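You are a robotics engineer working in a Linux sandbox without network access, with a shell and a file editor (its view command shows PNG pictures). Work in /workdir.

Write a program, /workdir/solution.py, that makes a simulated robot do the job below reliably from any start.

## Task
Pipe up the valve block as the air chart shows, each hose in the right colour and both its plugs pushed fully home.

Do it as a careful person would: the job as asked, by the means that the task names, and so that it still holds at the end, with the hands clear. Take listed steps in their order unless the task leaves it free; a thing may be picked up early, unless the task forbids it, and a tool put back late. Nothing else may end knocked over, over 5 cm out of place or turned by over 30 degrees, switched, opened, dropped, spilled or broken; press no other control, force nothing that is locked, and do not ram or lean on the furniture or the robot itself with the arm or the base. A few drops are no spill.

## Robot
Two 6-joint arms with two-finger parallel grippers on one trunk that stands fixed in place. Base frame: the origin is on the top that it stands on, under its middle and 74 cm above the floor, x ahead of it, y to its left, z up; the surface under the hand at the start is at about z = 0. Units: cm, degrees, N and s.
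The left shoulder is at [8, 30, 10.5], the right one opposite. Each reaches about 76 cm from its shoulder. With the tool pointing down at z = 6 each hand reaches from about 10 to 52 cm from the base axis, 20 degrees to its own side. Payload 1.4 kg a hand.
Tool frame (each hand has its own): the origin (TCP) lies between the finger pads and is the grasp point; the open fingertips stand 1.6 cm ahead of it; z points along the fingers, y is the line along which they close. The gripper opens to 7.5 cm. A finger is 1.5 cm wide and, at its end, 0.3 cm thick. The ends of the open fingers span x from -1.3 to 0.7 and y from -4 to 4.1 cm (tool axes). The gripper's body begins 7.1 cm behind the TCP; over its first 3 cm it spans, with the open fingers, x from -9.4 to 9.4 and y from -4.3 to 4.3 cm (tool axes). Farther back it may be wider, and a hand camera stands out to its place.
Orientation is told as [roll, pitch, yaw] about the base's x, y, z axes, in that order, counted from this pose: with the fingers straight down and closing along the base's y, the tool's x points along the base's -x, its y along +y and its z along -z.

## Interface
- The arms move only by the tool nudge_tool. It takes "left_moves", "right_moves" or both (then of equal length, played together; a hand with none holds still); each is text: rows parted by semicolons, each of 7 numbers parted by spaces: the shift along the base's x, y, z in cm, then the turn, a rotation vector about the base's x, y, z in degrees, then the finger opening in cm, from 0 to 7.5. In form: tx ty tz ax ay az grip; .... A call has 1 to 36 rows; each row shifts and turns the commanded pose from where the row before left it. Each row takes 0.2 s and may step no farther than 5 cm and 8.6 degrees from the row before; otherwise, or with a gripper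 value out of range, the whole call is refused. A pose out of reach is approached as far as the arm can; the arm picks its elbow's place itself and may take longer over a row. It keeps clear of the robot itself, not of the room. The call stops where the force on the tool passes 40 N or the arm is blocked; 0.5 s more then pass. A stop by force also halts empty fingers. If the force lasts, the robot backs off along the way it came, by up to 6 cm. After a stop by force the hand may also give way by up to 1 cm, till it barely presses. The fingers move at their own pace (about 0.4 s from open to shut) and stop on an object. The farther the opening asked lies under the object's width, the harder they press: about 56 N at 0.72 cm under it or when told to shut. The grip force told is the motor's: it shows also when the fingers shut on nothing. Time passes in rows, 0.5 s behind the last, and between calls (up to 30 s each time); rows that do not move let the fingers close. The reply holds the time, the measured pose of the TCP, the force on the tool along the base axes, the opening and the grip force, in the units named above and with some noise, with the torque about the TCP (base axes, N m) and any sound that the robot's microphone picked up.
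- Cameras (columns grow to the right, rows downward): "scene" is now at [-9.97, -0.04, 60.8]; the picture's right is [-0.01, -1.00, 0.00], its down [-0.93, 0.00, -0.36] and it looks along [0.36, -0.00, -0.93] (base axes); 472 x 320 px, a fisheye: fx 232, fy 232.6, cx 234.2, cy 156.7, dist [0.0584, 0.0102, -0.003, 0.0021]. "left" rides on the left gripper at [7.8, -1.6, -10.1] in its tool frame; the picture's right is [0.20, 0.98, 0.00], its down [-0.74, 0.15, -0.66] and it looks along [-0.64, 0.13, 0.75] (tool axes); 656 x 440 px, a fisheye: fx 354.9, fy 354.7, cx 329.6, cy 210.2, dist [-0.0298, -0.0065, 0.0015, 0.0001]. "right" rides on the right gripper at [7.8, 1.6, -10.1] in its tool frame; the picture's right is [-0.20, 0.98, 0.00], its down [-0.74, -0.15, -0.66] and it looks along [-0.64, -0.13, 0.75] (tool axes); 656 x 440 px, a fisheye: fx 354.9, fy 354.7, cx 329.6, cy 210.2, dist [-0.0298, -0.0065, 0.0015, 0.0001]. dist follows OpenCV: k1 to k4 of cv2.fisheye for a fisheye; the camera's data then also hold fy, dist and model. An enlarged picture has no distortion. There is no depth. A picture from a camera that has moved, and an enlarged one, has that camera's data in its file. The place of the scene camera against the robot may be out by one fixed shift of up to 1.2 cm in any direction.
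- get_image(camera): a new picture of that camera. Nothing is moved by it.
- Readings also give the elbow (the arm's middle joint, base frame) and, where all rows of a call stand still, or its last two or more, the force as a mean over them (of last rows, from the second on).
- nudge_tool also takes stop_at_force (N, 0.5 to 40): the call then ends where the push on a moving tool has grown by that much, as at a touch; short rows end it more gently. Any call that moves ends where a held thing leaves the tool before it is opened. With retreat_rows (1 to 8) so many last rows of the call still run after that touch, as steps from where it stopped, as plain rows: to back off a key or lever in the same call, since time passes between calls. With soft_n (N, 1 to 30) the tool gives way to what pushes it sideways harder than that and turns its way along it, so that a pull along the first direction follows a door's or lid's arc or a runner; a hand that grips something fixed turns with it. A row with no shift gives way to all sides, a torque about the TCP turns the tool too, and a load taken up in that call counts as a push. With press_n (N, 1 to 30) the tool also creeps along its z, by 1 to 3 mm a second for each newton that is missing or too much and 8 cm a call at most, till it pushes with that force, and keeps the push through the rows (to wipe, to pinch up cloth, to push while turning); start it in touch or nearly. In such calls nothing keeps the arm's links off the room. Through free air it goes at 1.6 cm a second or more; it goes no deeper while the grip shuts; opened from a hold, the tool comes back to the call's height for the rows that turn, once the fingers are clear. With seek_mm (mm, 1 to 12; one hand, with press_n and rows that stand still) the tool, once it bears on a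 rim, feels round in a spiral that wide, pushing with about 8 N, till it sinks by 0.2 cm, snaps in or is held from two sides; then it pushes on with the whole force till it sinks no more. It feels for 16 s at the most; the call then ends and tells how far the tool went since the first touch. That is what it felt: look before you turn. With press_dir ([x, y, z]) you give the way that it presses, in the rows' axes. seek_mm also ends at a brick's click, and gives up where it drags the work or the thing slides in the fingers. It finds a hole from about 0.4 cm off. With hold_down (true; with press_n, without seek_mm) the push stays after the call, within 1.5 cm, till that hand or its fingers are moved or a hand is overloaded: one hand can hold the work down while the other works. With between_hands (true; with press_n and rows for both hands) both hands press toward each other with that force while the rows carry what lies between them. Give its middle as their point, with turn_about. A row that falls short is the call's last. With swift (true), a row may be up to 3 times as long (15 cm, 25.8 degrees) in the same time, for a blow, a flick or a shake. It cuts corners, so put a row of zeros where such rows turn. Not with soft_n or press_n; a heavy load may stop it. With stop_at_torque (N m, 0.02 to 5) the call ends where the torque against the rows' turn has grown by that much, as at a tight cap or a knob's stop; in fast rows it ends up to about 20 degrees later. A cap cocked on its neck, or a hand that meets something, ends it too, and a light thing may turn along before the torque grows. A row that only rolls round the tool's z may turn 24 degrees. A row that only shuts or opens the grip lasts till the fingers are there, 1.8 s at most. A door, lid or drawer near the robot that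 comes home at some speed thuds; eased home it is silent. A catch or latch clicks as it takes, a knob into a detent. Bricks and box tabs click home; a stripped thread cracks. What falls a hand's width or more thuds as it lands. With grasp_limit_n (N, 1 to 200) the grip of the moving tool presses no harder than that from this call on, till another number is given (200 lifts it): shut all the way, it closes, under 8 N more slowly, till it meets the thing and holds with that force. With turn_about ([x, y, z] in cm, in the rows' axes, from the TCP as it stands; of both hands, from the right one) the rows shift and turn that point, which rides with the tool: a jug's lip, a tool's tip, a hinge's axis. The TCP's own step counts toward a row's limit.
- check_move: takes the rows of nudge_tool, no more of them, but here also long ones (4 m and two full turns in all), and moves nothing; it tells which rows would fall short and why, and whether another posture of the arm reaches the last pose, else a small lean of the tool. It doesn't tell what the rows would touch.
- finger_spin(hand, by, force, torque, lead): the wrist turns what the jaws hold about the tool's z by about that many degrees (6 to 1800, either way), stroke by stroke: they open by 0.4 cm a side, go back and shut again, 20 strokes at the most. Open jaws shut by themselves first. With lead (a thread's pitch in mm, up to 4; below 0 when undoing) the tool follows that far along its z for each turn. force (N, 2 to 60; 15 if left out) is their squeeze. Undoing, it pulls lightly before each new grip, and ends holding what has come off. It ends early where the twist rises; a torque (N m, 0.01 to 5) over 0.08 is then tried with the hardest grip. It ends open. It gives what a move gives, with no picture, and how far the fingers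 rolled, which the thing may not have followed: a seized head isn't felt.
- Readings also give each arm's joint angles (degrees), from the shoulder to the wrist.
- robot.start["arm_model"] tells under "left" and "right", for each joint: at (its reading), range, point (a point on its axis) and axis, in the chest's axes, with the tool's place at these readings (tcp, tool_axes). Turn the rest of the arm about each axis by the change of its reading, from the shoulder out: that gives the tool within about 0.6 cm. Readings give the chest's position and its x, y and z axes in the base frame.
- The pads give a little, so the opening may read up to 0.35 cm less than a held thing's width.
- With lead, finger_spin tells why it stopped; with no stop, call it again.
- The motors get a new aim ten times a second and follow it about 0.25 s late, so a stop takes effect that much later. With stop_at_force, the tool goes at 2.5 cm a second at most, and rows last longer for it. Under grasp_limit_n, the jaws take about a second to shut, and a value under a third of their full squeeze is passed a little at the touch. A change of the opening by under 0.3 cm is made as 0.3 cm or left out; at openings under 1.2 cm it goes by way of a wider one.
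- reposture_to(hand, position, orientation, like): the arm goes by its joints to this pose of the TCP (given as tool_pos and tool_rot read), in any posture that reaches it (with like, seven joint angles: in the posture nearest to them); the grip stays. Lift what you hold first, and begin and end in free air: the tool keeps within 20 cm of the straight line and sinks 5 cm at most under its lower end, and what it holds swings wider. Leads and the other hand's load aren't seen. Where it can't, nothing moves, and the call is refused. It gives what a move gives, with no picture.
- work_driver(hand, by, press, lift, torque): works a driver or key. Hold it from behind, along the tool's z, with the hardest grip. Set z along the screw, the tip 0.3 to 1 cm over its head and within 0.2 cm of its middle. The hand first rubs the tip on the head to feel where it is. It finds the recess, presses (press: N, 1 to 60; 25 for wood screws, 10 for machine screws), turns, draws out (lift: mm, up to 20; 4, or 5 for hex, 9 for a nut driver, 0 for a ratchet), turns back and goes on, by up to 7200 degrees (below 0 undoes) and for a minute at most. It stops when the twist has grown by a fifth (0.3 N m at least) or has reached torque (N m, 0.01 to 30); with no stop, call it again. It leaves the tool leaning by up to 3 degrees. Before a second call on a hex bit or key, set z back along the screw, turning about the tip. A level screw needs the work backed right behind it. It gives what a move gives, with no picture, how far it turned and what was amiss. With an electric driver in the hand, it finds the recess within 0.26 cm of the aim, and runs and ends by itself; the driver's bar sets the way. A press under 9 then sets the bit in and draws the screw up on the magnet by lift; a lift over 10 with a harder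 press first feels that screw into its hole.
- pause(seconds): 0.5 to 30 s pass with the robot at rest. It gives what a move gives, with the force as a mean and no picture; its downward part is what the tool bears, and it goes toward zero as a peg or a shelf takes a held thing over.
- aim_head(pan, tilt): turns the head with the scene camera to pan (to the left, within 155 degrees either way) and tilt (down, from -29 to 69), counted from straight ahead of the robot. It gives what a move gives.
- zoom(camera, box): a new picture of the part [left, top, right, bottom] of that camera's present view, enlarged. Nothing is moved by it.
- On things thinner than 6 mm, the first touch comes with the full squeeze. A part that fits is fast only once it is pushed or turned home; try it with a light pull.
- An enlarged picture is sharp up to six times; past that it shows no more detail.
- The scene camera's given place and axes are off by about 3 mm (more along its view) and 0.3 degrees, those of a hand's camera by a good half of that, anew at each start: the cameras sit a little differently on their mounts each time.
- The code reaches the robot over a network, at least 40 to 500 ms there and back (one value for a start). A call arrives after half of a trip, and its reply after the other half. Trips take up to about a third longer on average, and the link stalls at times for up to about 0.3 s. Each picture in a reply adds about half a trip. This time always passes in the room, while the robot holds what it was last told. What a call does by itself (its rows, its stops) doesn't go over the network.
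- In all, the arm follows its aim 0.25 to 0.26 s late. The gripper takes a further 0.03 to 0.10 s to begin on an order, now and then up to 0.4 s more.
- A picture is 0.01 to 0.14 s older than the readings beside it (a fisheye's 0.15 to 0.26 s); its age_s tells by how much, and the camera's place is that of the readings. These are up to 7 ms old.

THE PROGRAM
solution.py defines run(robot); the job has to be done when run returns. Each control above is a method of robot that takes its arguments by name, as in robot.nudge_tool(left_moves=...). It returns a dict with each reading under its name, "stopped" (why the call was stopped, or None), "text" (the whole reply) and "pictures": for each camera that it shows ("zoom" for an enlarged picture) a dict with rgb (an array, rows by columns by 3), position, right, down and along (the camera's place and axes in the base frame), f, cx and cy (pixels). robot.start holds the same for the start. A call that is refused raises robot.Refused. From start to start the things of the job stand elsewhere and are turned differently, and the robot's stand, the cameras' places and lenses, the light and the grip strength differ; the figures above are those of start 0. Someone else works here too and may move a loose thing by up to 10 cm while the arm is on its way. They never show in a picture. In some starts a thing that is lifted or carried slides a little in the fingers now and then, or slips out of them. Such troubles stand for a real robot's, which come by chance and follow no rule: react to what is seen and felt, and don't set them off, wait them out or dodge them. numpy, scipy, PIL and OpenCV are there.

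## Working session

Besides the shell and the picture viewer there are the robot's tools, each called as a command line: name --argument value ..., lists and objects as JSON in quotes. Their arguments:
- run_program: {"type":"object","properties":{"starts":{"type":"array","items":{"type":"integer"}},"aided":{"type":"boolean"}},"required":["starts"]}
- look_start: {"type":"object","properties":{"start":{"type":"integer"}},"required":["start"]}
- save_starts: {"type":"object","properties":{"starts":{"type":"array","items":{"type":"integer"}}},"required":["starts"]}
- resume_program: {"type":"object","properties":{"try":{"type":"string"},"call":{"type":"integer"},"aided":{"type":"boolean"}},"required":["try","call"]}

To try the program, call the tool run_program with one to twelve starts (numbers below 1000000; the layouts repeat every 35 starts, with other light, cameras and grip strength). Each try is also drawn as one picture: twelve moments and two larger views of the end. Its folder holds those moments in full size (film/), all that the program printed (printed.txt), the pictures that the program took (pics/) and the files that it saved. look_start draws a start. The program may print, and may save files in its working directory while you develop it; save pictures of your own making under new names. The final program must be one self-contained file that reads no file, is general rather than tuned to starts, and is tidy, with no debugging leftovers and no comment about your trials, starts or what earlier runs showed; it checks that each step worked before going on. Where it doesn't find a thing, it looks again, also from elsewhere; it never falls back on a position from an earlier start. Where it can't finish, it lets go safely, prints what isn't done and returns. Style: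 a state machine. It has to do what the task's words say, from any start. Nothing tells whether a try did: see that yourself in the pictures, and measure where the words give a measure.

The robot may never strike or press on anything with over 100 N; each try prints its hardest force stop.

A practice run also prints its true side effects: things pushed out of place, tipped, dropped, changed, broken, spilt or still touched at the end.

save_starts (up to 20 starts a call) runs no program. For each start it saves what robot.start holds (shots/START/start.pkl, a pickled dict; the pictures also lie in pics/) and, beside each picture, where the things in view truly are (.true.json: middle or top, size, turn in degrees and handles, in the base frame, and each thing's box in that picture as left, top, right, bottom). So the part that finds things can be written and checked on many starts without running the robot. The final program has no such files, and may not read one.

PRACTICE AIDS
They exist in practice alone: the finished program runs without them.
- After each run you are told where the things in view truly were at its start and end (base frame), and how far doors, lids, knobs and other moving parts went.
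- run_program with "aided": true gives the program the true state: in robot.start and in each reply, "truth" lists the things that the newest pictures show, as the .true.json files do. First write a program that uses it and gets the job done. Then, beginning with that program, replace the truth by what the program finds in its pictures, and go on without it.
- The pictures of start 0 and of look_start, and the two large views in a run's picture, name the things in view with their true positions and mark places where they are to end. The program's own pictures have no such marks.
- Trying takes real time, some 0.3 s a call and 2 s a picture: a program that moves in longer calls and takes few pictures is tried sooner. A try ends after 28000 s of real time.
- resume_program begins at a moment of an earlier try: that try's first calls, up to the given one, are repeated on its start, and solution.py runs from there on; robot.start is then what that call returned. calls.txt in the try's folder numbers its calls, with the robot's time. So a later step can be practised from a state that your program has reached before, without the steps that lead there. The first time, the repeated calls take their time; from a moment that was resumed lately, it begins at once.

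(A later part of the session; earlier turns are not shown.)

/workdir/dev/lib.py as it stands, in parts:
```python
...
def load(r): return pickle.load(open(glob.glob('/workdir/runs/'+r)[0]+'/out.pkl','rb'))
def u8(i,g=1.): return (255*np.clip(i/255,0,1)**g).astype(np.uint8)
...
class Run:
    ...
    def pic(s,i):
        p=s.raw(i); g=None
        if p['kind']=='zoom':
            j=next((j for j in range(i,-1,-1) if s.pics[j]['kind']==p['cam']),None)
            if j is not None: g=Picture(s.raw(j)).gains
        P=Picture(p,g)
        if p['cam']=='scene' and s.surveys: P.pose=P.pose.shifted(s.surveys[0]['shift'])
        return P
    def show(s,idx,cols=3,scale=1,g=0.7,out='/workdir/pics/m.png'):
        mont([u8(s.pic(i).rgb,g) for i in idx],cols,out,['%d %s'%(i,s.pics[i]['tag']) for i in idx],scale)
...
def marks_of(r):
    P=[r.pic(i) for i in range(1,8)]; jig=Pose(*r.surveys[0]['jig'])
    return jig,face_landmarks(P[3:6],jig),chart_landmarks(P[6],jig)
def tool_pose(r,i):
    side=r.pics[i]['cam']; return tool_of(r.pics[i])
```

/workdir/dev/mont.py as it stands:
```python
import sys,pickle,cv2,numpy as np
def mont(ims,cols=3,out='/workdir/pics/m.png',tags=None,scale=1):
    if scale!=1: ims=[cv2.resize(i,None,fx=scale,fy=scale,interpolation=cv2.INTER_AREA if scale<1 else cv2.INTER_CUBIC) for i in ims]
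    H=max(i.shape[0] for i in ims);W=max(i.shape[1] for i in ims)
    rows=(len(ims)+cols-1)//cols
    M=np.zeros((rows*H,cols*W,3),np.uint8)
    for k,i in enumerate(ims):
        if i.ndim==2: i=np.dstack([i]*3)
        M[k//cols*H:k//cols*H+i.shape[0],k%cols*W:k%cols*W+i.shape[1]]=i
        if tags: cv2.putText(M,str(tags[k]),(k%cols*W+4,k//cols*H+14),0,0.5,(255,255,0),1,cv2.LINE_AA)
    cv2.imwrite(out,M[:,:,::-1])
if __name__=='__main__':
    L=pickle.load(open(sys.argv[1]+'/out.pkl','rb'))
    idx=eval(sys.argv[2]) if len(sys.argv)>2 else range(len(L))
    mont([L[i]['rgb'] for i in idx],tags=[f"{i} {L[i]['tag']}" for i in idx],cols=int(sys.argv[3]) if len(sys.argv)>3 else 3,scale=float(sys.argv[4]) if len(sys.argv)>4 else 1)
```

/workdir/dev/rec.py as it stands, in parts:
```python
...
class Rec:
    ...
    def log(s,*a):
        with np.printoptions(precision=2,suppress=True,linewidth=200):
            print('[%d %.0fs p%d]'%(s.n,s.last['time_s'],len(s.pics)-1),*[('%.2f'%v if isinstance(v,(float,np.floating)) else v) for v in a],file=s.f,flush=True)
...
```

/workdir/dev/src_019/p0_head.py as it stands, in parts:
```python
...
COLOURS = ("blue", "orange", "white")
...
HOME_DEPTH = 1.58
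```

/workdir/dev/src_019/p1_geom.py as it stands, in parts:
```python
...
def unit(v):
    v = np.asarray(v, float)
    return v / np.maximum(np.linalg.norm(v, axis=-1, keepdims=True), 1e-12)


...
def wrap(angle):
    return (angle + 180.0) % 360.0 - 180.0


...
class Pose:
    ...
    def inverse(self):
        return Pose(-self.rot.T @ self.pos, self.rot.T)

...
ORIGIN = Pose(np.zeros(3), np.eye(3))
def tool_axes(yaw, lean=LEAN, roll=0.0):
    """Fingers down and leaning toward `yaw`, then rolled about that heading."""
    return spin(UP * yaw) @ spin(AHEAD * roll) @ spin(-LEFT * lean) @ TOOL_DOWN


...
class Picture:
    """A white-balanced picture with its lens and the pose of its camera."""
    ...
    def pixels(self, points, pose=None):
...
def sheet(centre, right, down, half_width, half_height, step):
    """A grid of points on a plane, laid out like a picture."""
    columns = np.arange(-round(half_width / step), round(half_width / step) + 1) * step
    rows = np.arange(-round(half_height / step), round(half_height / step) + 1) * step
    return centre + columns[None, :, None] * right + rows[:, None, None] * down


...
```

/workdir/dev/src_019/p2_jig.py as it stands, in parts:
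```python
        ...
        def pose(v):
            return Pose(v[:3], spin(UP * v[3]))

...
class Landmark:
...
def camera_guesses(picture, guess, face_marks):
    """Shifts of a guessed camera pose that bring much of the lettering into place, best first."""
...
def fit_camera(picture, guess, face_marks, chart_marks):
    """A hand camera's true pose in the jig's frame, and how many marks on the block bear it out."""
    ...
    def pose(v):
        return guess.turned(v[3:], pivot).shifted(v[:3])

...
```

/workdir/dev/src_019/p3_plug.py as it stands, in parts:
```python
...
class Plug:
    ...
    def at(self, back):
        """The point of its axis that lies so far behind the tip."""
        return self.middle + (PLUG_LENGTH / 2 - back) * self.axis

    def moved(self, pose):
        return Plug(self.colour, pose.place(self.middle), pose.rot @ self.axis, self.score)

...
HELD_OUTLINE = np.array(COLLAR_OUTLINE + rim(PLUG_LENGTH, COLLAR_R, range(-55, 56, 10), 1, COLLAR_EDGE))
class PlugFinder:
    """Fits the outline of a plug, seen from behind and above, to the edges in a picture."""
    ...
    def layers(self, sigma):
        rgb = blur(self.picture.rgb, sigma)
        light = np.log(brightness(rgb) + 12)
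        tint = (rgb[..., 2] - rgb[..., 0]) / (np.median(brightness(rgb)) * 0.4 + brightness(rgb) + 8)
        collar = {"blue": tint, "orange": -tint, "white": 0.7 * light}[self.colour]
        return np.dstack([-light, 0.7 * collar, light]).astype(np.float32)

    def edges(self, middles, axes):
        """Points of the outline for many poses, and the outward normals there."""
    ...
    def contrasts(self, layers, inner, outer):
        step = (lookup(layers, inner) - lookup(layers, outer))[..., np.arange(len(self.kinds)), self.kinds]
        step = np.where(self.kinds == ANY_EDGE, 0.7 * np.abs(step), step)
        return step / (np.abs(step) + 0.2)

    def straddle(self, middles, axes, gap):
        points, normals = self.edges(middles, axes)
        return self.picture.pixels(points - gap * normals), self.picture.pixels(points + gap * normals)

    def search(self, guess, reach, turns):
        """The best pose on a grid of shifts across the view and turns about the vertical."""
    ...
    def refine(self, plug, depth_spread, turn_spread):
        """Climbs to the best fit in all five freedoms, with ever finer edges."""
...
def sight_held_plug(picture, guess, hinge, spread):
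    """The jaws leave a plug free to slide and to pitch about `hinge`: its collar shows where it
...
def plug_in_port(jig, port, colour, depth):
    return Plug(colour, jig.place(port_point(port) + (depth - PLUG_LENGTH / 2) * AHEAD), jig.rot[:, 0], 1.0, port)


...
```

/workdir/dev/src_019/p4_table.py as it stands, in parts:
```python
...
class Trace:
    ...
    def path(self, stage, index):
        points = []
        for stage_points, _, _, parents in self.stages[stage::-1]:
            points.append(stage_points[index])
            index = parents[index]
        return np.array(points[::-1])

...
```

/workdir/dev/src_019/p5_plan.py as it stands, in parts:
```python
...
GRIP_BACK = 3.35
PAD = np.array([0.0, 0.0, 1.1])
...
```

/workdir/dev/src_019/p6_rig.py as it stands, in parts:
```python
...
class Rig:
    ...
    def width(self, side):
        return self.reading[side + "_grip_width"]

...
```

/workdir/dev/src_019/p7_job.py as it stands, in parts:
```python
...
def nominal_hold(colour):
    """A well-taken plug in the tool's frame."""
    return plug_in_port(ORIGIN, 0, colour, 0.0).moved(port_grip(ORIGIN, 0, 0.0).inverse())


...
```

```bash
cd /workdir/dev; grep -h " held " ../runs/019_*/log.txt | awk '{print $NF}' | sort | uniq -c; grep " held " ../runs/019_start86/log.txt; cat heldtest.py; cat heldset.py; cat v.py
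```

```text
     53 blue
     60 orange
     34 white
[29 48s p16] held [ 0.41 -0.04 -0.01] along -0.32 pitch 0.80 0.63 orange
[76 129s p36] held [ 0.22 -0.03 -0.11] along -0.24 pitch 0.80 0.63 orange
[120 208s p55] held [-0.11 -0.14  0.25] along 0.24 pitch 0.80 0.47 blue
[188 345s p83] held [ 0.28 -0.16 -0.14] along -0.31 pitch 3.80 0.58 blue
[233 425s p102] held [ 0.15 -0.15  0.08] along -0.07 pitch 0.20 0.54 blue
[283 505s p124] held [ 0.22 -0.16 -0.09] along -0.23 pitch -0.30 0.57 blue
[341 598s p149] held [ 0.23 -0.04 -0.08] along -0.23 pitch 0.30 0.63 orange
[411 734s p178] held [ 0.35 -0.04 -0.08] along -0.33 pitch 0.60 0.64 orange
[477 876s p205] held [-0.74  0.02  1.08] along 1.25 pitch -0.20 0.45 white
[507 967s p217] held [-0.45 -0.03  0.73] along 0.80 pitch -1.90 0.47 white
[545 1014s p230] held [-0.42 -0.01  0.7 ] along 0.75 pitch -2.90 0.50 white
[620 1184s p256] held [-0.34 -0.04  0.65] along 0.66 pitch -0.50 0.49 white
[649 1220s p266] held [-0.35 -0.03  0.65] along 0.67 pitch -1.50 0.47 white
[677 1255s p276] held [-0.41 -0.01  0.74] along 0.77 pitch -1.80 0.49 white
[708 1294s p286] held [-0.37 -0.03  0.68] along 0.70 pitch -2.30 0.49 white
[761 1417s p305] held [-0.35 -0.03  0.69] along 0.69 pitch -0.70 0.48 white
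[792 1455s p316] held [-0.39 -0.02  0.74] along 0.75 pitch -1.40 0.48 white
[822 1495s p325] held [-0.39 -0.02  0.73] along 0.74 pitch -2.10 0.49 white
from lib import *
D=pickle.load(open('held.pkl','rb')); R={}
def evaluate(f,verbose=True,keys=None):
    E=[]
    for (name,hp),(colour,m,a,side) in D.items():
        if keys and not name.startswith(keys): continue
        r=R.setdefault(name,Run(name)); pic=r.pic(hp); tool=tool_pose(r,hp); T=Plug(colour,m,a)
        h=f(pic,nominal_hold(colour).moved(tool),tool.rot[:,1],5.0).moved(tool.inverse())
        F=tool_axes(0); e=F@(h.at(0)-T.at(0)); c=F@(h.at(4.35)-T.at(4.35)); E.append(e)
        if verbose: print(name,hp,side[0],colour[0],'true seat',F@(T.at(GRIP_BACK)-PAD),'tip err',e,'collar err',c,'score %.2f'%h.score)
    E=np.array(E); print('mean',E.mean(0),'std',E.std(0),'max',np.abs(E-E.mean(0)).max(0))
if __name__=='__main__': evaluate(sight_held_plug)
from lib import *
import re,os
out=pickle.load(open('held.pkl','rb')) if os.path.exists('held.pkl') else {}
for d in sorted(sum([glob.glob('/workdir/runs/'+a) for a in sys.argv[1:]],[])):
    name=d[14:]; L=open(d+'/log.txt').read().split('\n'); r=Run(name); jig,fm,cm=marks_of(r)
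    pn=lambda l:int(l.split()[2][1:-1])
    for i,l in enumerate(L):
        if 'MOVE' in l: mv=l.split(); colour=mv[7]; port=int(re.search(r'port (\w+)',l).group(1).replace('None','0')); kind=mv[4]
        if ' held [' in l: hp=pn(l)
        if 'RESULT True' in l and kind=='fit':
            k=pn(next(x for x in L[i::-1] if 'STATE tug' in x))+1 if name<'014' else pn(l)
            pic=r.pic(k); cam=locate_camera(pic,jig.inverse()@pic.pose,fm,cm)
            if cam is None: continue
            tool=cam@pic.pose.inverse()@tool_pose(r,k)
            t=plug_in_port(Pose(np.zeros(3),np.eye(3)),port,colour,HOME_DEPTH).moved(tool.inverse())
            out[name,hp]=(colour,t.middle,t.axis,r.pics[hp]['cam'])
pickle.dump(out,open('held.pkl','wb')); print(len(out))
from lib import *
r=Run(sys.argv[1]); r.show(eval(sys.argv[2]),int(sys.argv[3]) if len(sys.argv)>3 else 3,float(sys.argv[4]) if len(sys.argv)>4 else 0.75)
```

```bash
cd /workdir/dev; sed -n 40,80p lib.py; cat > h3.py <<'EOF'
from lib import *
items=eval(sys.argv[1]); ims=[]
for name,hp in items:
    r=Run(name); pic=r.pic(hp); tool=tool_pose(r,hp)
    col=[l for l in open(r.dir+'/log.txt') if ' held ' in l and 'p%d]'%hp in l][0].split()[-1]
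    col=sys.argv[2] if len(sys.argv)>2 else col
    g=nominal_hold(col).moved(tool)
    h=sight_held_plug(pic,g,tool.rot[:,1],5.0); t=h.moved(tool.inverse()); seat=t.at(GRIP_BACK)-PAD
    print(name,hp,seat,seat@t.axis,h.score)
    im=u8(pic.rgb,0.7).copy()
    for pl,c in((h,(0,255,0)),(g,(255,0,255))):
        pts,_=PlugFinder(pic,col,HELD_OUTLINE).edges(pl.middle[None],pl.axis[None])
        for q in pic.pixels(pts[0]): cv2.circle(im,tuple((q*8).astype(int)),7,c,-1,cv2.LINE_AA,3)
    c=pic.pixels(g.at(3.2)); ims.append(cv2.resize(cv2.getRectSubPix(im,(300,330),(float(c[0]),float(c[1]))),None,fx=1.6,fy=1.6))
while len(ims)%3: ims.append(ims[0]*0)
cv2.imwrite('/workdir/pics/m.png',np.vstack([np.hstack(ims[i:i+3]) for i in range(0,len(ims),3)])[...,::-1])
EOF
python h3.py "[('019_start86',205),('019_start86',217),('019_start86',256)]"; grep " held " ../runs/019_*/log.txt | grep white | grep -v start86 | cut -c9-
```

```text
            if j is not None: g=Picture(s.raw(j)).gains
        P=Picture(p,g)
        if p['cam']=='scene' and s.surveys: P.pose=P.pose.shifted(s.surveys[0]['shift'])
        return P
    def show(s,idx,cols=3,scale=1,g=0.7,out='/workdir/pics/m.png'):
        mont([u8(s.pic(i).rgb,g) for i in idx],cols,out,['%d %s'%(i,s.pics[i]['tag']) for i in idx],scale)
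    def map(s,k):
        v=s.surveys[k]; P=[s.pic(i) for i in range(v['pic']-2,v['pic']+1)]; t=TableMap(P,np.array([22,2,0]),23,64)
        H=[Hose([Plug(*p) for p in h['plugs']],h['path']) for h in v['hoses']]
        return draw_map(t,P,H,[p for h in H for p in h.plugs])
def marks_of(r):
    P=[r.pic(i) for i in range(1,8)]; jig=Pose(*r.surveys[0]['jig'])
    return jig,face_landmarks(P[3:6],jig),chart_landmarks(P[6],jig)
def tool_pose(r,i):
    side=r.pics[i]['cam']; return tool_of(r.pics[i])
019_start86 205 [-0.79 -0.    1.08] 1.2861761857804914 0.4523790180683136
019_start86 217 [-0.33 -0.11  0.49] 0.5566990332594748 0.4733501970767975
019_start86 256 [-0.4  -0.05  0.69] 0.7344763483264496 0.48513370752334595
019_start18/log.txt:[378 607s p164] held [0.09 0.1  0.07] along -0.03 pitch 0.50 0.58 white
019_start18/log.txt:[423 677s p182] held [0.07 0.1  0.03] along -0.03 pitch 0.10 0.56 white
019_start38/log.txt:[451 920s p193] held [ 0.15 -0.07 -0.05] along -0.14 pitch -0.50 0.49 white
019_start38/log.txt:[472 949s p202] held [ 0.17 -0.07 -0.09] along -0.20 pitch -0.70 0.54 white
019_start38/log.txt:[537 1088s p228] held [-0.05  0.   -0.13] along -0.03 pitch -0.80 0.61 white
019_start46/log.txt:[462 768s p196] held [-0.01  0.08  0.08] along 0.06 pitch -0.40 0.60 white
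019_start46/log.txt:[485 794s p206] held [-0.02  0.07  0.1 ] along 0.08 pitch -0.10 0.55 white
019_start46/log.txt:[525 865s p224] held [0.03 0.06 0.02] along -0.02 pitch -0.60 0.54 white
019_start47/log.txt:[229 392s p100] held [-0.16 -0.13  0.04] along 0.15 pitch -1.30 0.60 white
019_start47/log.txt:[283 470s p123] held [ 0.47 -0.09  0.12] along -0.28 pitch 2.40 0.50 white
019_start49/log.txt:[314 599s p139] held [-0.   -0.02  0.04] along 0.03 pitch -1.50 0.56 white
019_start49/log.txt:[382 744s p167] held [-0.06  0.22  0.2 ] along 0.17 pitch -0.70 0.51 white
019_start51/log.txt:[498 895s p213] held [ 0.4  -0.24  0.21] along -0.20 pitch -1.80 0.51 white
019_start51/log.txt:[563 1026s p239] held [ 0.23 -0.23  0.05] along -0.15 pitch 0.40 0.54 white
019_start73/log.txt:[505 924s p216] held [ 0.16  0.15 -0.06] along -0.16 pitch 0.20 0.52 white
019_start73/log.txt:[573 1055s p244] held [ 0.12  0.12 -0.12] along -0.17 pitch 1.70 0.54 white
019_start76/log.txt:[364 556s p158] held [ 0.61 -0.05  0.28] along -0.30 pitch 0.60 0.48 white
019_start76/log.txt:[435 681s p187] held [-0.1  -0.02  0.18] along 0.19 pitch -0.10 0.58 white
019_start81/log.txt:[470 731s p203] held [ 0.08 -0.24  0.2 ] along 0.06 pitch -1.20 0.57 white
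019_start81/log.txt:[522 803s p225] held [ 0.27 -0.23  0.06] along -0.17 pitch 1.00 0.59 white
019_start84/log.txt:[251 477s p111] held [ 0.11 -0.23  0.11] along -0.02 pitch -0.10 0.52 white
019_start84/log.txt:[376 768s p160] held [-0.02 -0.03  0.31] along 0.20 pitch -2.90 0.50 white
019_start88/log.txt:[356 760s p154] held [-0.2  -0.05  0.25] along 0.31 pitch -0.20 0.57 white
019_start88/log.txt:[401 848s p174] held [ 0.14 -0.05  0.06] along -0.08 pitch -0.60 0.54 white
```

View /workdir/pics/m.png

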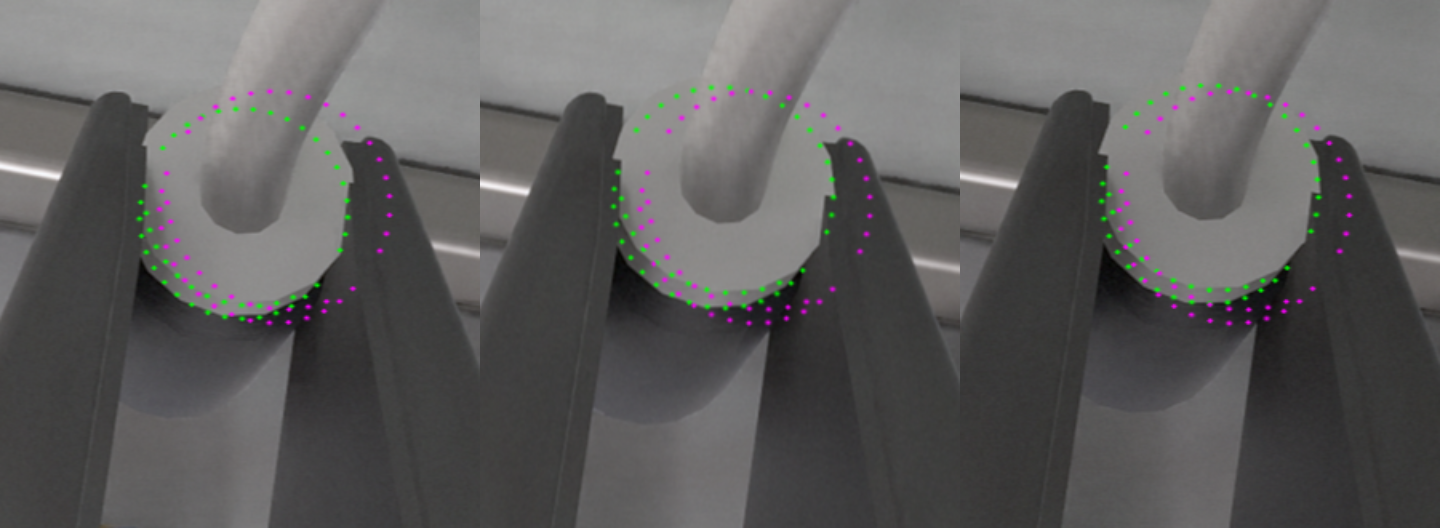

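```bash
cd /workdir/dev; cat > heldset2.py <<'EOF'
from lib import *
import re,os
def one(d):
    out={}
    name=d[14:]; L=open(d+'/log.txt').read().split('\n'); r=Run(name); jig,fm,cm=marks_of(r)
    pn=lambda l:int(l.split()[2][1:-1])
    for i,l in enumerate(L):
        if 'MOVE' in l: mv=l.split(); colour=mv[7]; port=int(re.search(r'port (\w+)',l).group(1).replace('None','0')); kind=mv[4]; ag=None
        if 'at grip' in l: ag=np.array([float(v) for v in l.split('at grip')[1].strip(' []').split()])
        if ' held [' in l: hp=pn(l)
        if 'RESULT True' in l and kind=='fit':
            k=pn(l); pic=r.pic(k)
            fits=[fit_camera(pic,g,fm,cm) for g in itertools.islice(camera_guesses(pic,jig.inverse()@pic.pose,fm),2)]
            cam,sup=max(fits,key=lambda f:f[1])
            if sup<8: continue
            tool=cam@pic.pose.inverse()@tool_pose(r,k)
            t=plug_in_port(ORIGIN,port,colour,HOME_DEPTH).moved(tool.inverse())
            out[name,hp]=(colour,t.middle,t.axis,r.pics[hp]['cam'],ag,r.pics[hp]['read'][r.pics[hp]['cam']+'_grip_width'])
    return out
if __name__=='__main__':
    import multiprocessing as mp
    out={}
    with mp.Pool(2) as pool:
        for o in pool.imap(one,sorted(sum([glob.glob('/workdir/runs/'+a) for a in sys.argv[1:]],[]))): out.update(o)
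    pickle.dump(out,open('held2.pkl','wb')); print(len(out))
EOF
time timeout 570 python heldset2.py '017_*' '018_*' '019_*'
```

```text
353
real	1m54.600s
user	3m42.715s
sys	0m2.451s
```

```bash
cd /workdir/dev; cat > heldtest2.py <<'EOF'
from lib import *
import os
D=pickle.load(open('held2.pkl','rb')); R={}
F=tool_axes(0)
if not os.path.exists('/tmp/heldpics.pkl'):
    P={}
    for (name,hp),(colour,m,a,side,ag,w) in D.items():
        r=R.setdefault(name,None) or Run(name); R[name]=r; pic=r.pic(hp); pic.rgb=pic.rgb.astype(np.float16); P[name,hp]=(pic.__dict__,tool_pose(r,hp).__dict__)
    r=Run('019_start86')
    for hp in (205,217,230,256,266,276,286,305,316,325):
        pic=r.pic(hp); pic.rgb=pic.rgb.astype(np.float16); P['019_start86',hp]=(pic.__dict__,tool_pose(r,hp).__dict__)
    pickle.dump(P,open('/tmp/heldpics.pkl','wb'))
P=pickle.load(open('/tmp/heldpics.pkl','rb'))
def get(k):
    pic=Picture.__new__(Picture); pic.__dict__.update(P[k][0]); pic.rgb=pic.rgb.astype(np.float32); return pic,Pose(**P[k][1])
def evaluate(f,colours=COLOURS,verbose=False):
    E={c:[] for c in colours}
    for k,(colour,m,a,side,ag,w) in D.items():
        if colour not in colours: continue
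        pic,tool=get(k); T=Plug(colour,m,a)
        h=f(pic,nominal_hold(colour).moved(tool),tool.rot[:,1],5.0).moved(tool.inverse())
        e=F@(h.at(0)-T.at(0)); E[colour].append([*e,*(F@(T.at(GRIP_BACK)-PAD)),(F@ag)[0],h.score])
        if verbose: print(k,side[0],colour[0],'true seat',F@(T.at(GRIP_BACK)-PAD),'tip err',e,'score %.2f'%h.score)
    for c,e in E.items():
        e=np.array(e); print(c,len(e),'mean',e.mean(0),'std',e.std(0),'min',e.min(0),'max',e.max(0),sep='\n   ')
    o=[]
    for hp in (205,217,230,256,266,276,286,305,316,325):
        pic,tool=get(('019_start86',hp)); h=f(pic,nominal_hold('white').moved(tool),tool.rot[:,1],5.0).moved(tool.inverse()); o.append(F@(h.at(GRIP_BACK)-PAD))
    print(np.array(o).T)
    return E
if __name__=='__main__':
    E=evaluate(sight_held_plug); pickle.dump(E,open('/tmp/E.pkl','wb'))
EOF
time python heldtest2.py
```

```text
blue
   141
   mean
   [-0.1  -0.    0.04 -0.06 -0.07 -0.17 -0.01  0.58]
   std
   [0.08 0.04 0.04 0.16 0.15 0.16 0.13 0.03]
   min
   [-0.28 -0.09 -0.05 -0.4  -0.38 -0.68 -0.54  0.38]
   max
   [0.24 0.09 0.16 0.7  0.22 0.15 0.36 0.61]
orange
   143
   mean
   [-0.12  0.06  0.06 -0.09 -0.05 -0.2  -0.02  0.63]
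   std
   [0.05 0.03 0.03 0.15 0.12 0.16 0.11 0.02]
   min
   [-0.26 -0.03 -0.1  -0.45 -0.3  -0.83 -0.42  0.54]
   max
   [0.06 0.14 0.2  0.52 0.17 0.12 0.53 0.66]
white
   69
   mean
   [-0.06  0.03  0.05  0.02 -0.06 -0.18 -0.01  0.55]
   std
   [0.08 0.05 0.04 0.15 0.12 0.16 0.1  0.04]
   min
   [-0.22 -0.08 -0.05 -0.33 -0.29 -0.66 -0.24  0.41]
   max
   [0.13 0.11 0.13 0.3  0.14 0.29 0.19 0.66]
[[ 1.29  0.61  0.79  0.74  0.72  0.83  0.78  0.77  0.82  0.8 ]
 [-0.   -0.1   0.01 -0.05 -0.08 -0.02 -0.04 -0.07 -0.04 -0.03]
 [-0.36 -0.2  -0.27 -0.3  -0.27 -0.35 -0.26 -0.33 -0.3  -0.31]]
real	2m39.749s
user	2m34.958s
sys	0m4.235s
```

```bash
cd /workdir/dev; cat > h4.py <<'EOF'
from heldtest2 import *
rows=[]
for k,(colour,m,a,side,ag,w) in D.items():
    if side=='left' and (colour=='white' or k[0]=='019_start86'): rows.append((round(float((F@(Plug(colour,m,a).at(GRIP_BACK)-PAD))[0]),2),k,colour,F@(Plug(colour,m,a).at(GRIP_BACK)-PAD),w))
rows.sort(key=lambda r:r[0])
for r in rows: print(r)
W=[r for r in rows if r[2]=='white']
pick=[W[0],W[len(W)//2],W[-3],W[-2],W[-1]]+[r for r in rows if r[2]!='white'][-1:]
ims=[]
for al,k,colour,seat,w in pick+[(9,('019_start86',256),'white',0,0),(9,('019_start86',305),'white',0,0)]:
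    pic,tool=get(k); g=nominal_hold(colour).moved(tool); im=u8(pic.rgb,0.7).copy()
    c=pic.pixels(g.at(3.2)); im=cv2.resize(cv2.getRectSubPix(im,(300,330),(float(c[0]),float(c[1]))),None,fx=1.25,fy=1.25)
    cv2.putText(im,'%s %s'%(k[0][4:],al),(5,20),0,0.6,(255,255,0),2); ims.append(im)
cv2.imwrite('/workdir/pics/m.png',np.vstack([np.hstack(ims[i:i+4]) for i in range(0,len(ims),4)])[...,::-1])
EOF
python h4.py
```

```text
(-0.33, ('018_start49', 202), 'white', array([-0.33,  0.01, -0.17]), 1.18)
(-0.25, ('019_start86', 83), 'blue', array([-0.25, -0.23, -0.07]), 1.21)
(-0.13, ('019_start86', 124), 'blue', array([-0.13, -0.24, -0.19]), 1.21)
(-0.1, ('019_start73', 216), 'white', array([-0.1 ,  0.14, -0.1 ]), 1.23)
(-0.09, ('017_start38', 214), 'white', array([-0.09, -0.05, -0.16]), 1.16)
(-0.04, ('019_start38', 202), 'white', array([-0.04, -0.07, -0.19]), 1.18)
(-0.03, ('017_start0', 214), 'white', array([-0.03, -0.09, -0.21]), 1.2)
(0.01, ('019_start86', 102), 'blue', array([ 0.01, -0.2 , -0.15]), 1.17)
(0.03, ('018_start38', 206), 'white', array([ 0.03, -0.09, -0.25]), 1.18)
(0.07, ('017_start14', 220), 'white', array([ 0.07,  0.11, -0.09]), 1.25)
(0.07, ('017_start15', 110), 'white', array([ 0.07, -0.04, -0.35]), 1.25)
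(0.11, ('018_start51', 208), 'white', array([ 0.11,  0.09, -0.33]), 1.17)
(0.13, ('019_start49', 139), 'white', array([ 0.13, -0.02, -0.08]), 1.25)
(0.16, ('019_start84', 111), 'white', array([ 0.16, -0.23, -0.32]), 1.26)
(0.18, ('017_start2', 198), 'white', array([ 0.18,  0.1 , -0.12]), 1.18)
(0.19, ('019_start86', 55), 'blue', array([ 0.19, -0.22, -0.19]), 1.17)
```

View /workdir/pics/m.png

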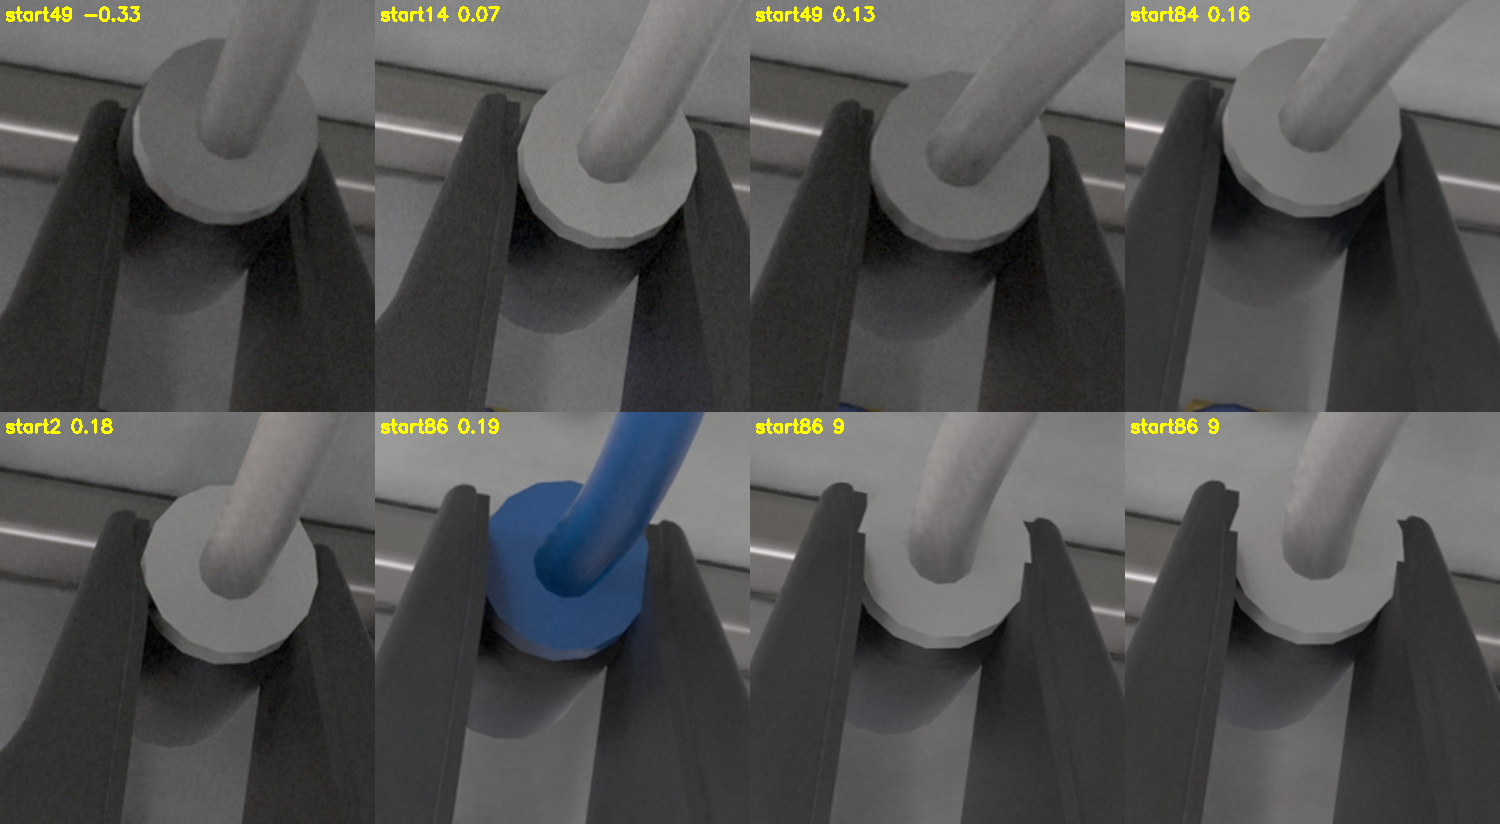

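```bash
cd /workdir/dev; python - <<'EOF'
import glob,re,numpy as np
S=[];M=[]
for f in sorted(glob.glob('/workdir/runs/01[6-9]_*/log.txt')):
    seq=None
    for l in open(f):
        if 'STATE push' in l: seq=[]; force=0; first=last
        if ' tip [' in l:
            last=[float(v) for v in l.split('tip [')[1].split(']')[0].split()]
            if seq is not None: seq.append((force,last))
        if seq is not None and ' bear ' in l: force=float(l.split('bear')[1].split()[0])
        if 'RESULT' in l:
            (S if 'True' in l else M).append((f[14:25],first,seq)); seq=None
print('success n',len(S)); d=np.array([s[2][0][1] for s in S]); print(np.percentile(d,[0,2,10,50,90,98,100],axis=0).round(2))
for m in M: print(m)
EOF
awk '/^\[604 /,/^\[845 /' ../runs/019_start86/log.txt | grep -E "held|RESULT|STATE push|at grip|sight" | cut -c1-200
```

```text
success n 473
[[ 0.32 -0.07 -0.05]
 [ 0.38 -0.04  0.  ]
 [ 0.75 -0.02  0.03]
 [ 0.93  0.03  0.06]
 [ 1.08  0.07  0.08]
 [ 1.4   0.09  0.11]
 [ 1.65  0.14  0.21]]
('016_start1/', [-0.14, 0.06, 0.17], [(11.5, [-0.07, 0.22, 0.37]), (0.0, [-0.07, 0.21, 0.32])])
('016_start10', [-0.37, -0.02, 0.13], [(11.5, [-0.15, -0.18, -0.16]), (0.0, [-0.16, -0.18, -0.17])])
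('016_start11', [-0.23, -0.08, 0.09], [(11.5, [-0.01, -0.18, -0.04]), (0.0, [-0.01, -0.16, -0.06])])
('016_start11', [-0.19, -0.03, 0.14], [(11.5, [-0.03, -0.03, 0.01]), (0.0, [0.24, 0.01, 0.16])])
('016_start12', [-0.48, -0.05, 0.12], [(11.5, [-0.1, -0.19, -0.13]), (0.0, [-0.1, -0.18, -0.15])])
('016_start13', [-0.34, 0.05, 0.04], [(11.5, [-0.15, 0.14, -0.16]), (0.0, [-0.15, 0.16, -0.22])])
('016_start3/', [-0.32, 0.01, 0.19], [(11.5, [-0.2, -0.08, -0.2]), (0.0, [-0.21, -0.09, -0.06])])
('016_start3/', [-0.54, 0.02, 0.11], [(11.5, [-0.08, 0.21, -0.12]), (0.0, [-0.08, 0.2, -0.25])])
('016_start6/', [-0.39, -0.06, 0.05], [(11.5, [-0.15, -0.17, -0.11]), (0.0, [-0.15, -0.16, -0.07])])
('016_start6/', [-0.44, -0.03, 0.07], [(11.5, [-0.17, -0.08, -0.2]), (0.0, [0.03, 0.09, 0.09])])
('016_start7/', [-0.14, 0.09, 0.1], [(11.5, [0.01, 0.07, 0.11]), (0.0, [-0.03, 0.08, 0.13])])
('016_start7/', [-0.17, 0.04, 0.17], [(11.5, [0.21, -0.01, 0.14]), (0.0, [0.16, -0.01, 0.13])])
('016_start8/', [-0.41, -0.06, 0.06], [(11.5, [-0.08, -0.17, -0.06]), (0.0, [0.07, 0.02, 0.12])])
('016_start9/', [-0.44, -0.03, 0.12], [(11.5, [-0.2, -0.17, -0.27]), (0.0, [-0.2, -0.16, -0.33])])
('016_start9/', [-0.52, 0.02, 0.09], [(11.5, [-0.19, -0.06, -0.23]), (0.0, [-0.19, -0.05, -0.11])])
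('017_start15', [-0.14, -0.04, 0.13], [(11.5, [-0.01, -0.05, 0.17]), (0.0, [-0.03, 0.01, 0.19])])
('017_start16', [-0.47, 0.06, 0.15], [(11.5, [-0.13, 0.14, 0.02]), (0.0, [0.06, -0.03, 0.11])])
('017_start16', [-0.54, -0.09, 0.1], [(11.5, [-0.13, 0.15, -0.11]), (0.0, [-0.15, 0.14, -0.12])])
('017_start2/', [-0.46, 0.02, 0.18], [(11.5, [-0.03, 0.11, -0.26]), (0.0, [-0.03, 0.11, -0.31])])
('017_start41', [-0.34, 0.08, 0.07], [(11.5, [0.98, -0.02, -0.03]), (20.0, [1.05, -0.02, -0.16]), (22.0, [1.07, -0.02, -0.2])])
('017_start46', [1.44, 0.07, 0.07], [(11.5, [1.64, -0.01, 0.01]), (20.0, [1.66, 0.0, 0.0]), (0.0, [1.66, 0.01, -0.0])])
('017_start46', [-0.21, -0.01, 0.12], [(11.5, [0.1, 0.01, 0.12]), (0.0, [0.16, 0.03, 0.09])])
('017_start46', [-0.35, -0.04, 0.11], [(11.5, [0.66, -0.14, -0.06]), (20.0, [0.67, -0.14, -0.15]), (0.0, [0.69, 0.03, 0.02])])
('017_start46', [-0.38, -0.04, 0.17], [(11.5, [0.66, -0.14, 0.17]), (20.0, [0.72, -0.15, -0.15]), (22.0, [0.69, -0.14, -0.18])])
('017_start47', [-0.45, -0.05, 0.05], [(11.5, [-0.13, -0.16, -0.23]), (0.0, [-0.13, -0.16, -0.3])])
('017_start47', [1.47, 0.06, 0.01], [(11.5, [1.6, -0.02, -0.01]), (20.0, [1.62, -0.02, -0.01]), (0.0, [1.62, -0.03, -0.01])])
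('017_start47', [-0.37, 0.03, 0.08], [(11.5, [-0.12, -0.06, -0.25]), (0.0, [-0.12, -0.05, -0.29])])
('017_start47', [-0.16, -0.03, 0.22], [(11.5, [0.17, 0.08, 0.09]), (0.0, [0.15, 0.08, 0.07])])
('018_start18', [1.46, 0.06, 0.07], [(0.0, [1.43, 0.01, -0.19])])
('018_start18', [1.43, 0.01, -0.19], [(11.5, [1.6, -0.01, -0.02]), (20.0, [1.6, -0.02, -0.04]), (0.0, [1.6, -0.02, -0.04])])
('018_start35', [-0.44, -0.07, 0.1], [(11.5, [-0.11, -0.2, -0.01]), (0.0, [-0.16, -0.22, -0.09])])
('018_start46', [-0.37, -0.05, 0.12], [(11.5, [0.04, 0.08, -0.18]), (0.0, [0.04, 0.08, -0.15])])
('018_start46', [-0.55, 0.03, 0.13], [(11.5, [-0.13, -0.27, -0.21]), (0.0, [-0.14, -0.25, -0.19])])
('018_start46', [-0.19, 0.1, 0.11], [(11.5, [0.21, 0.08, 0.12]), (0.0, [0.21, 0.08, 0.1])])
('018_start47', [-0.38, -0.05, 0.07], [(11.5, [-0.03, -0.22, -0.23]), (0.0, [-0.03, -0.17, -0.21])])
('018_start47', [-0.08, -0.09, 0.23], [(11.5, [-0.08, -0.12, 0.31]), (0.0, [-0.15, -0.05, 0.26])])
('018_start48', [-0.17, -0.13, 0.08], [(11.5, [0.25, 0.07, 0.09]), (0.0, [0.24, 0.07, 0.07])])
('018_start48', [-0.1, -0.13, 0.2], [(11.5, [-0.04, -0.11, 0.21]), (0.0, [-0.04, -0.11, 0.21])])
('018_start49', [-0.4, -0.03, 0.13], [(11.5, [-0.12, -0.08, -0.11]), (0.0, [-0.12, -0.06, -0.09])])
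('018_start51', [1.51, 0.01, 0.05], [(11.5, [1.62, -0.01, -0.0]), (20.0, [1.62, -0.02, -0.01]), (0.0, [1.62, -0.02, -0.01])])
('018_start52', [-0.21, 0.01, 0.13], [(11.5, [-0.15, -0.04, -0.2]), (0.0, [-0.09, -0.0, -0.02])])
('018_start76', [-0.4, -0.06, 0.07], [(11.5, [-0.11, -0.12, -0.13]), (0.0, [-0.12, -0.12, -0.12])])
('018_start76', [-0.46, -0.03, 0.04], [(11.5, [-0.13, -0.05, -0.1]), (0.0, [0.03, 0.05, 0.14])])
('018_start81', [-0.35, -0.05, 0.07], [(11.5, [-0.04, -0.14, -0.08]), (0.0, [-0.04, -0.14, -0.1])])
('019_start18', [-0.49, -0.06, 0.11], [(11.5, [-0.17, -0.09, -0.06]), (0.0, [-0.04, 0.03, 0.13])])
('019_start18', [-0.15, -0.1, 0.17], [(11.5, [0.24, 0.03, -0.0]), (0.0, [0.12, 0.03, 0.0])])
('019_start38', [-0.36, -0.0, 0.17], [(11.5, [-0.11, 0.3, -0.13]), (0.0, [-0.17, 0.39, -0.21])])
('019_start46', [-0.18, -0.08, 0.12], [(11.5, [0.55, -0.37, 0.23]), (20.0, [0.56, -0.37, 0.13]), (0.0, [0.56, -0.3, 0.23])])
('019_start46', [-0.49, -0.02, 0.1], [(11.5, [-0.13, -0.12, -0.17]), (0.0, [-0.14, -0.13, -0.12])])
('019_start46', [-0.43, -0.05, 0.04], [(11.5, [-0.16, -0.14, -0.16]), (0.0, [-0.16, -0.12, -0.04])])
('019_start46', [-0.49, -0.08, 0.07], [(11.5, [-0.2, -0.18, -0.23]), (0.0, [-0.26, -0.16, -0.06])])
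('019_start46', [-0.27, 0.05, 0.05], [(11.5, [-0.2, 0.01, -0.2]), (0.0, [-0.02, 0.04, 0.19])])
('019_start46', [-0.12, -0.07, 0.09], [(11.5, [0.55, -0.14, -0.06]), (20.0, [0.56, -0.14, -0.2]), (0.0, [0.6, 0.05, 0.03])])
('019_start46', [-0.48, -0.02, 0.19], [(11.5, [0.49, 0.01, -0.05]), (20.0, [1.67, 0.07, -0.07]), (0.0, [1.67, 0.07, -0.08])])
('019_start51', [-0.19, 0.04, 0.1], [(11.5, [0.09, 0.04, 0.09]), (0.0, [0.13, 0.03, 0.07])])
('019_start76', [-0.44, -0.01, 0.05], [(11.5, [-0.07, -0.01, -0.2]), (0.0, [0.09, 0.08, 0.14])])
('019_start81', [-0.35, -0.05, 0.08], [(11.5, [-0.14, -0.12, -0.18]), (0.0, [-0.21, -0.17, -0.17])])
('019_start81', [-0.5, -0.0, 0.04], [(11.5, [-0.14, -0.13, -0.11]), (0.0, [-0.14, -0.11, -0.08])])
('019_start81', [-0.32, -0.03, 0.03], [(11.5, [-0.16, -0.02, -0.21]), (0.0, [-0.17, -0.01, -0.2])])
('019_start81', [-0.38, -0.09, 0.09], [(11.5, [-0.14, -0.09, -0.11]), (0.0, [-0.02, 0.06, 0.11])])
('019_start81', [-0.16, -0.09, 0.2], [(11.5, [0.1, 0.05, 0.09]), (0.0, [0.11, 0.05, 0.09])])
('019_start86', [-0.28, -0.0, 0.03], [(11.5, [0.76, -0.4, 0.3]), (20.0, [0.77, -0.41, 0.26]), (0.0, [0.77, -0.4, 0.17])])
('019_start86', [-0.54, -0.03, 0.03], [(11.5, [0.73, -0.06, 0.22]), (20.0, [0.73, -0.07, 0.2]), (0.0, [0.73, -0.0, 0.07])])
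('019_start86', [-0.31, 0.01, 0.02], [(11.5, [0.62, -0.34, 0.16]), (20.0, [0.62, -0.34, 0.11]), (0.0, [0.62, -0.32, 0.01])])
('019_start86', [-0.32, 0.04, 0.12], [(11.5, [0.63, -0.14, 0.26]), (20.0, [0.64, -0.14, 0.24]), (0.0, [0.58, -0.04, 0.09])])
('019_start86', [-0.39, 0.03, -0.06], [(11.5, [0.73, -0.47, 0.14]), (20.0, [0.74, -0.47, 0.11]), (0.0, [0.73, -0.45, -0.05])])
('019_start86', [-0.54, 0.15, 0.08], [(11.5, [0.67, -0.17, 0.18]), (20.0, [0.68, -0.18, 0.14]), (0.0, [0.68, -0.12, 0.04])])
('019_start86', [-0.38, 0.06, 0.06], [(11.5, [0.65, -0.24, 0.17]), (20.0, [0.66, -0.24, 0.1]), (0.0, [0.66, -0.23, 0.03])])
('019_start86', [-0.51, -0.02, 0.15], [(11.5, [0.72, -0.23, 0.32]), (20.0, [0.72, -0.24, 0.27]), (0.0, [0.72, -0.03, 0.03])])
('019_start86', [-0.49, -0.02, 0.27], [(11.5, [0.73, -0.13, 0.59]), (20.0, [0.74, -0.14, 0.56]), (0.0, [0.72, 0.03, 0.34])])
('019_start88', [-0.38, -0.03, 0.08], [(11.5, [-0.1, -0.15, -0.24]), (0.0, [-0.11, -0.15, -0.24])])
[608 1147s p252] sight [21.34 45.91  0.87] 96.64 0.02 0.56 moved [ 0.2  -0.69  0.17]
[610 1150s p253] sight [21.55 45.86  0.85] 96.74 0.03 0.57 moved [ 0.21 -0.05 -0.02]
[612 1152s p254] sight [21.6  45.84  0.88] 96.59 0.03 0.60 moved [ 0.05 -0.03  0.03]
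[614 1156s p254] at grip [ 0.05 -0.03  0.12]
[620 1184s p256] held [-0.34 -0.04  0.65] along 0.66 pitch -0.50 0.49 white
[629 1193s p261] STATE push
[642 1211s p264] RESULT False 0.62
[649 1220s p266] held [-0.35 -0.03  0.65] along 0.67 pitch -1.50 0.47 white
[658 1229s p271] STATE push
[671 1248s p274] RESULT False 0.58
[677 1255s p276] held [-0.41 -0.01  0.74] along 0.77 pitch -1.80 0.49 white
[686 1264s p281] STATE push
[701 1286s p284] RESULT False 0.73
[708 1294s p286] held [-0.37 -0.03  0.68] along 0.70 pitch -2.30 0.49 white
[715 1301s p290] STATE push
[728 1320s p293] RESULT False 0.68
[749 1379s p301] sight [21.37 46.07  0.82] 97.20 0.02 0.57 moved [ 0.15 -0.72  0.12]
[751 1382s p302] sight [21.58 46.06  0.85] 96.99 0.03 0.56 moved [ 0.21 -0.01  0.02]
[753 1384s p303] sight [21.64 45.95  0.8 ] 96.88 0.03 0.59 moved [ 0.05 -0.11 -0.05]
[755 1388s p303] at grip [ 0.19 -0.09  0.12]
[761 1417s p305] held [-0.35 -0.03  0.69] along 0.69 pitch -0.70 0.48 white
[772 1427s p311] STATE push
[785 1446s p314] RESULT False 0.66
[792 1455s p316] held [-0.39 -0.02  0.74] along 0.75 pitch -1.40 0.48 white
[799 1462s p320] STATE push
[815 1486s p323] RESULT False 0.72
[822 1495s p325] held [-0.39 -0.02  0.73] along 0.74 pitch -2.10 0.49 white
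[829 1502s p329] STATE push
```

```bash
cd /workdir/dev; cat > h5.py <<'EOF'
from heldtest2 import *
import matplotlib; matplotlib.use('Agg'); import matplotlib.pyplot as plt
EOF
python -c "import matplotlib" 2>&1; cat > h5.py <<'EOF'
from heldtest2 import *
V0=HELD_OUTLINE
ang=np.abs(wrap(V0[:,2])); V1=V0[np.abs(ang-90)>24]; V2=V0[np.abs(ang-90)>14]
def profile(k,outline,colour='white'):
    pic,tool=get(k); g=nominal_hold(colour).moved(tool); f=PlugFinder(pic,colour,outline)
    p=f.refine(f.search(g,1.1,[0]),0.3,0.0)
    ray=unit(p.at(4.4)-pic.pose.pos); side=unit(np.cross(p.axis,ray)); up=np.cross(ray,side)
    scale=pic.focal[0]/np.linalg.norm(p.middle-pic.pose.pos); layers=f.layers(max(0.4*0.025*scale,1.0))
    al=(p.moved(tool.inverse()).at(GRIP_BACK)-PAD)@nominal_hold(colour).axis; out=[]
    sh=sheet(np.zeros(3),side,up,0.12,0.12,0.008).reshape(-1,3)
    for d in np.arange(-0.6,1.3,0.15):
        m=p.middle+(d-al)*ray/(ray@p.axis)+sh
        out.append(f.contrasts(layers,*f.straddle(m,np.broadcast_to(p.axis,m.shape),0.025)).mean(axis=1).max())
    return np.array(out)
print('      ',np.arange(-0.6,1.3,0.15))
for k in [('019_start86',hp) for hp in (205,217,256,305)]+[('017_start14', 220),('019_start49', 139),('018_start49', 202),('018_start38',206)]:
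    print(k, (F@(Plug('w',*D[k][1:3]).at(GRIP_BACK)-PAD))[0] if k in D else '')
    for V in (V0,V2,V1): print('      ',profile(k,V))
EOF
python h5.py
```

```text
Traceback (most recent call last):
  File "<string>", line 1, in <module>
    import matplotlib
ModuleNotFoundError: No module named 'matplotlib'
       [-0.6  -0.45 -0.3  -0.15  0.    0.15  0.3   0.45  0.6   0.75  0.9   1.05  1.2 ]
('019_start86', 205) 
       [0.28 0.3  0.32 0.34 0.36 0.37 0.37 0.35 0.34 0.34 0.34 0.35 0.35]
       [0.28 0.3  0.31 0.33 0.35 0.36 0.35 0.35 0.34 0.33 0.34 0.34 0.34]
       [0.3  0.31 0.32 0.34 0.35 0.35 0.35 0.35 0.35 0.34 0.34 0.33 0.33]
('019_start86', 217) 
       [0.31 0.34 0.35 0.36 0.37 0.37 0.37 0.38 0.37 0.36 0.36 0.35 0.35]
       [0.31 0.34 0.34 0.35 0.37 0.37 0.37 0.37 0.36 0.35 0.34 0.34 0.34]
       [0.33 0.35 0.36 0.38 0.39 0.39 0.39 0.38 0.36 0.35 0.35 0.34 0.34]
('019_start86', 256) 
       [0.32 0.34 0.35 0.35 0.36 0.37 0.37 0.38 0.38 0.38 0.37 0.36 0.36]
       [0.32 0.33 0.34 0.35 0.37 0.37 0.37 0.37 0.37 0.37 0.36 0.35 0.35]
       [0.34 0.34 0.35 0.37 0.39 0.39 0.39 0.38 0.37 0.37 0.35 0.35 0.34]
('019_start86', 305) 
       [0.33 0.34 0.36 0.38 0.39 0.38 0.37 0.38 0.38 0.38 0.38 0.37 0.37]
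       [0.33 0.34 0.34 0.36 0.37 0.38 0.37 0.37 0.38 0.38 0.36 0.36 0.36]
       [0.34 0.35 0.36 0.38 0.39 0.39 0.39 0.38 0.38 0.38 0.36 0.35 0.35]
('017_start14', 220) 0.06700122282039411
       [0.44 0.48 0.5  0.53 0.54 0.54 0.52 0.48 0.42 0.39 0.38 0.37 0.36]
       [0.43 0.46 0.49 0.51 0.52 0.53 0.51 0.46 0.42 0.4  0.4  0.39 0.38]
       [0.44 0.47 0.49 0.5  0.51 0.51 0.49 0.46 0.42 0.41 0.41 0.4  0.39]
('019_start49', 139) 0.12610473042944448
       [0.44 0.47 0.49 0.52 0.53 0.52 0.49 0.43 0.4  0.37 0.36 0.35 0.34]
       [0.43 0.46 0.48 0.5  0.52 0.51 0.48 0.43 0.4  0.38 0.37 0.37 0.36]
       [0.42 0.44 0.46 0.48 0.5  0.49 0.47 0.43 0.4  0.38 0.38 0.37 0.37]
('018_start49', 202) -0.3252403999785388
       [0.4  0.4  0.38 0.37 0.33 0.3  0.29 0.29 0.29 0.28 0.27 0.26 0.26]
       [0.4  0.39 0.38 0.36 0.33 0.3  0.29 0.29 0.29 0.28 0.27 0.27 0.27]
       [0.39 0.39 0.38 0.36 0.33 0.32 0.31 0.3  0.29 0.29 0.28 0.27 0.27]
('018_start38', 206) 0.02581697401435207
       [0.36 0.37 0.41 0.43 0.43 0.41 0.38 0.34 0.32 0.31 0.3  0.29 0.28]
       [0.37 0.38 0.41 0.41 0.41 0.4  0.37 0.34 0.33 0.31 0.31 0.3  0.29]
       [0.37 0.38 0.4  0.4  0.4  0.38 0.36 0.34 0.33 0.32 0.31 0.31 0.3 ]
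```

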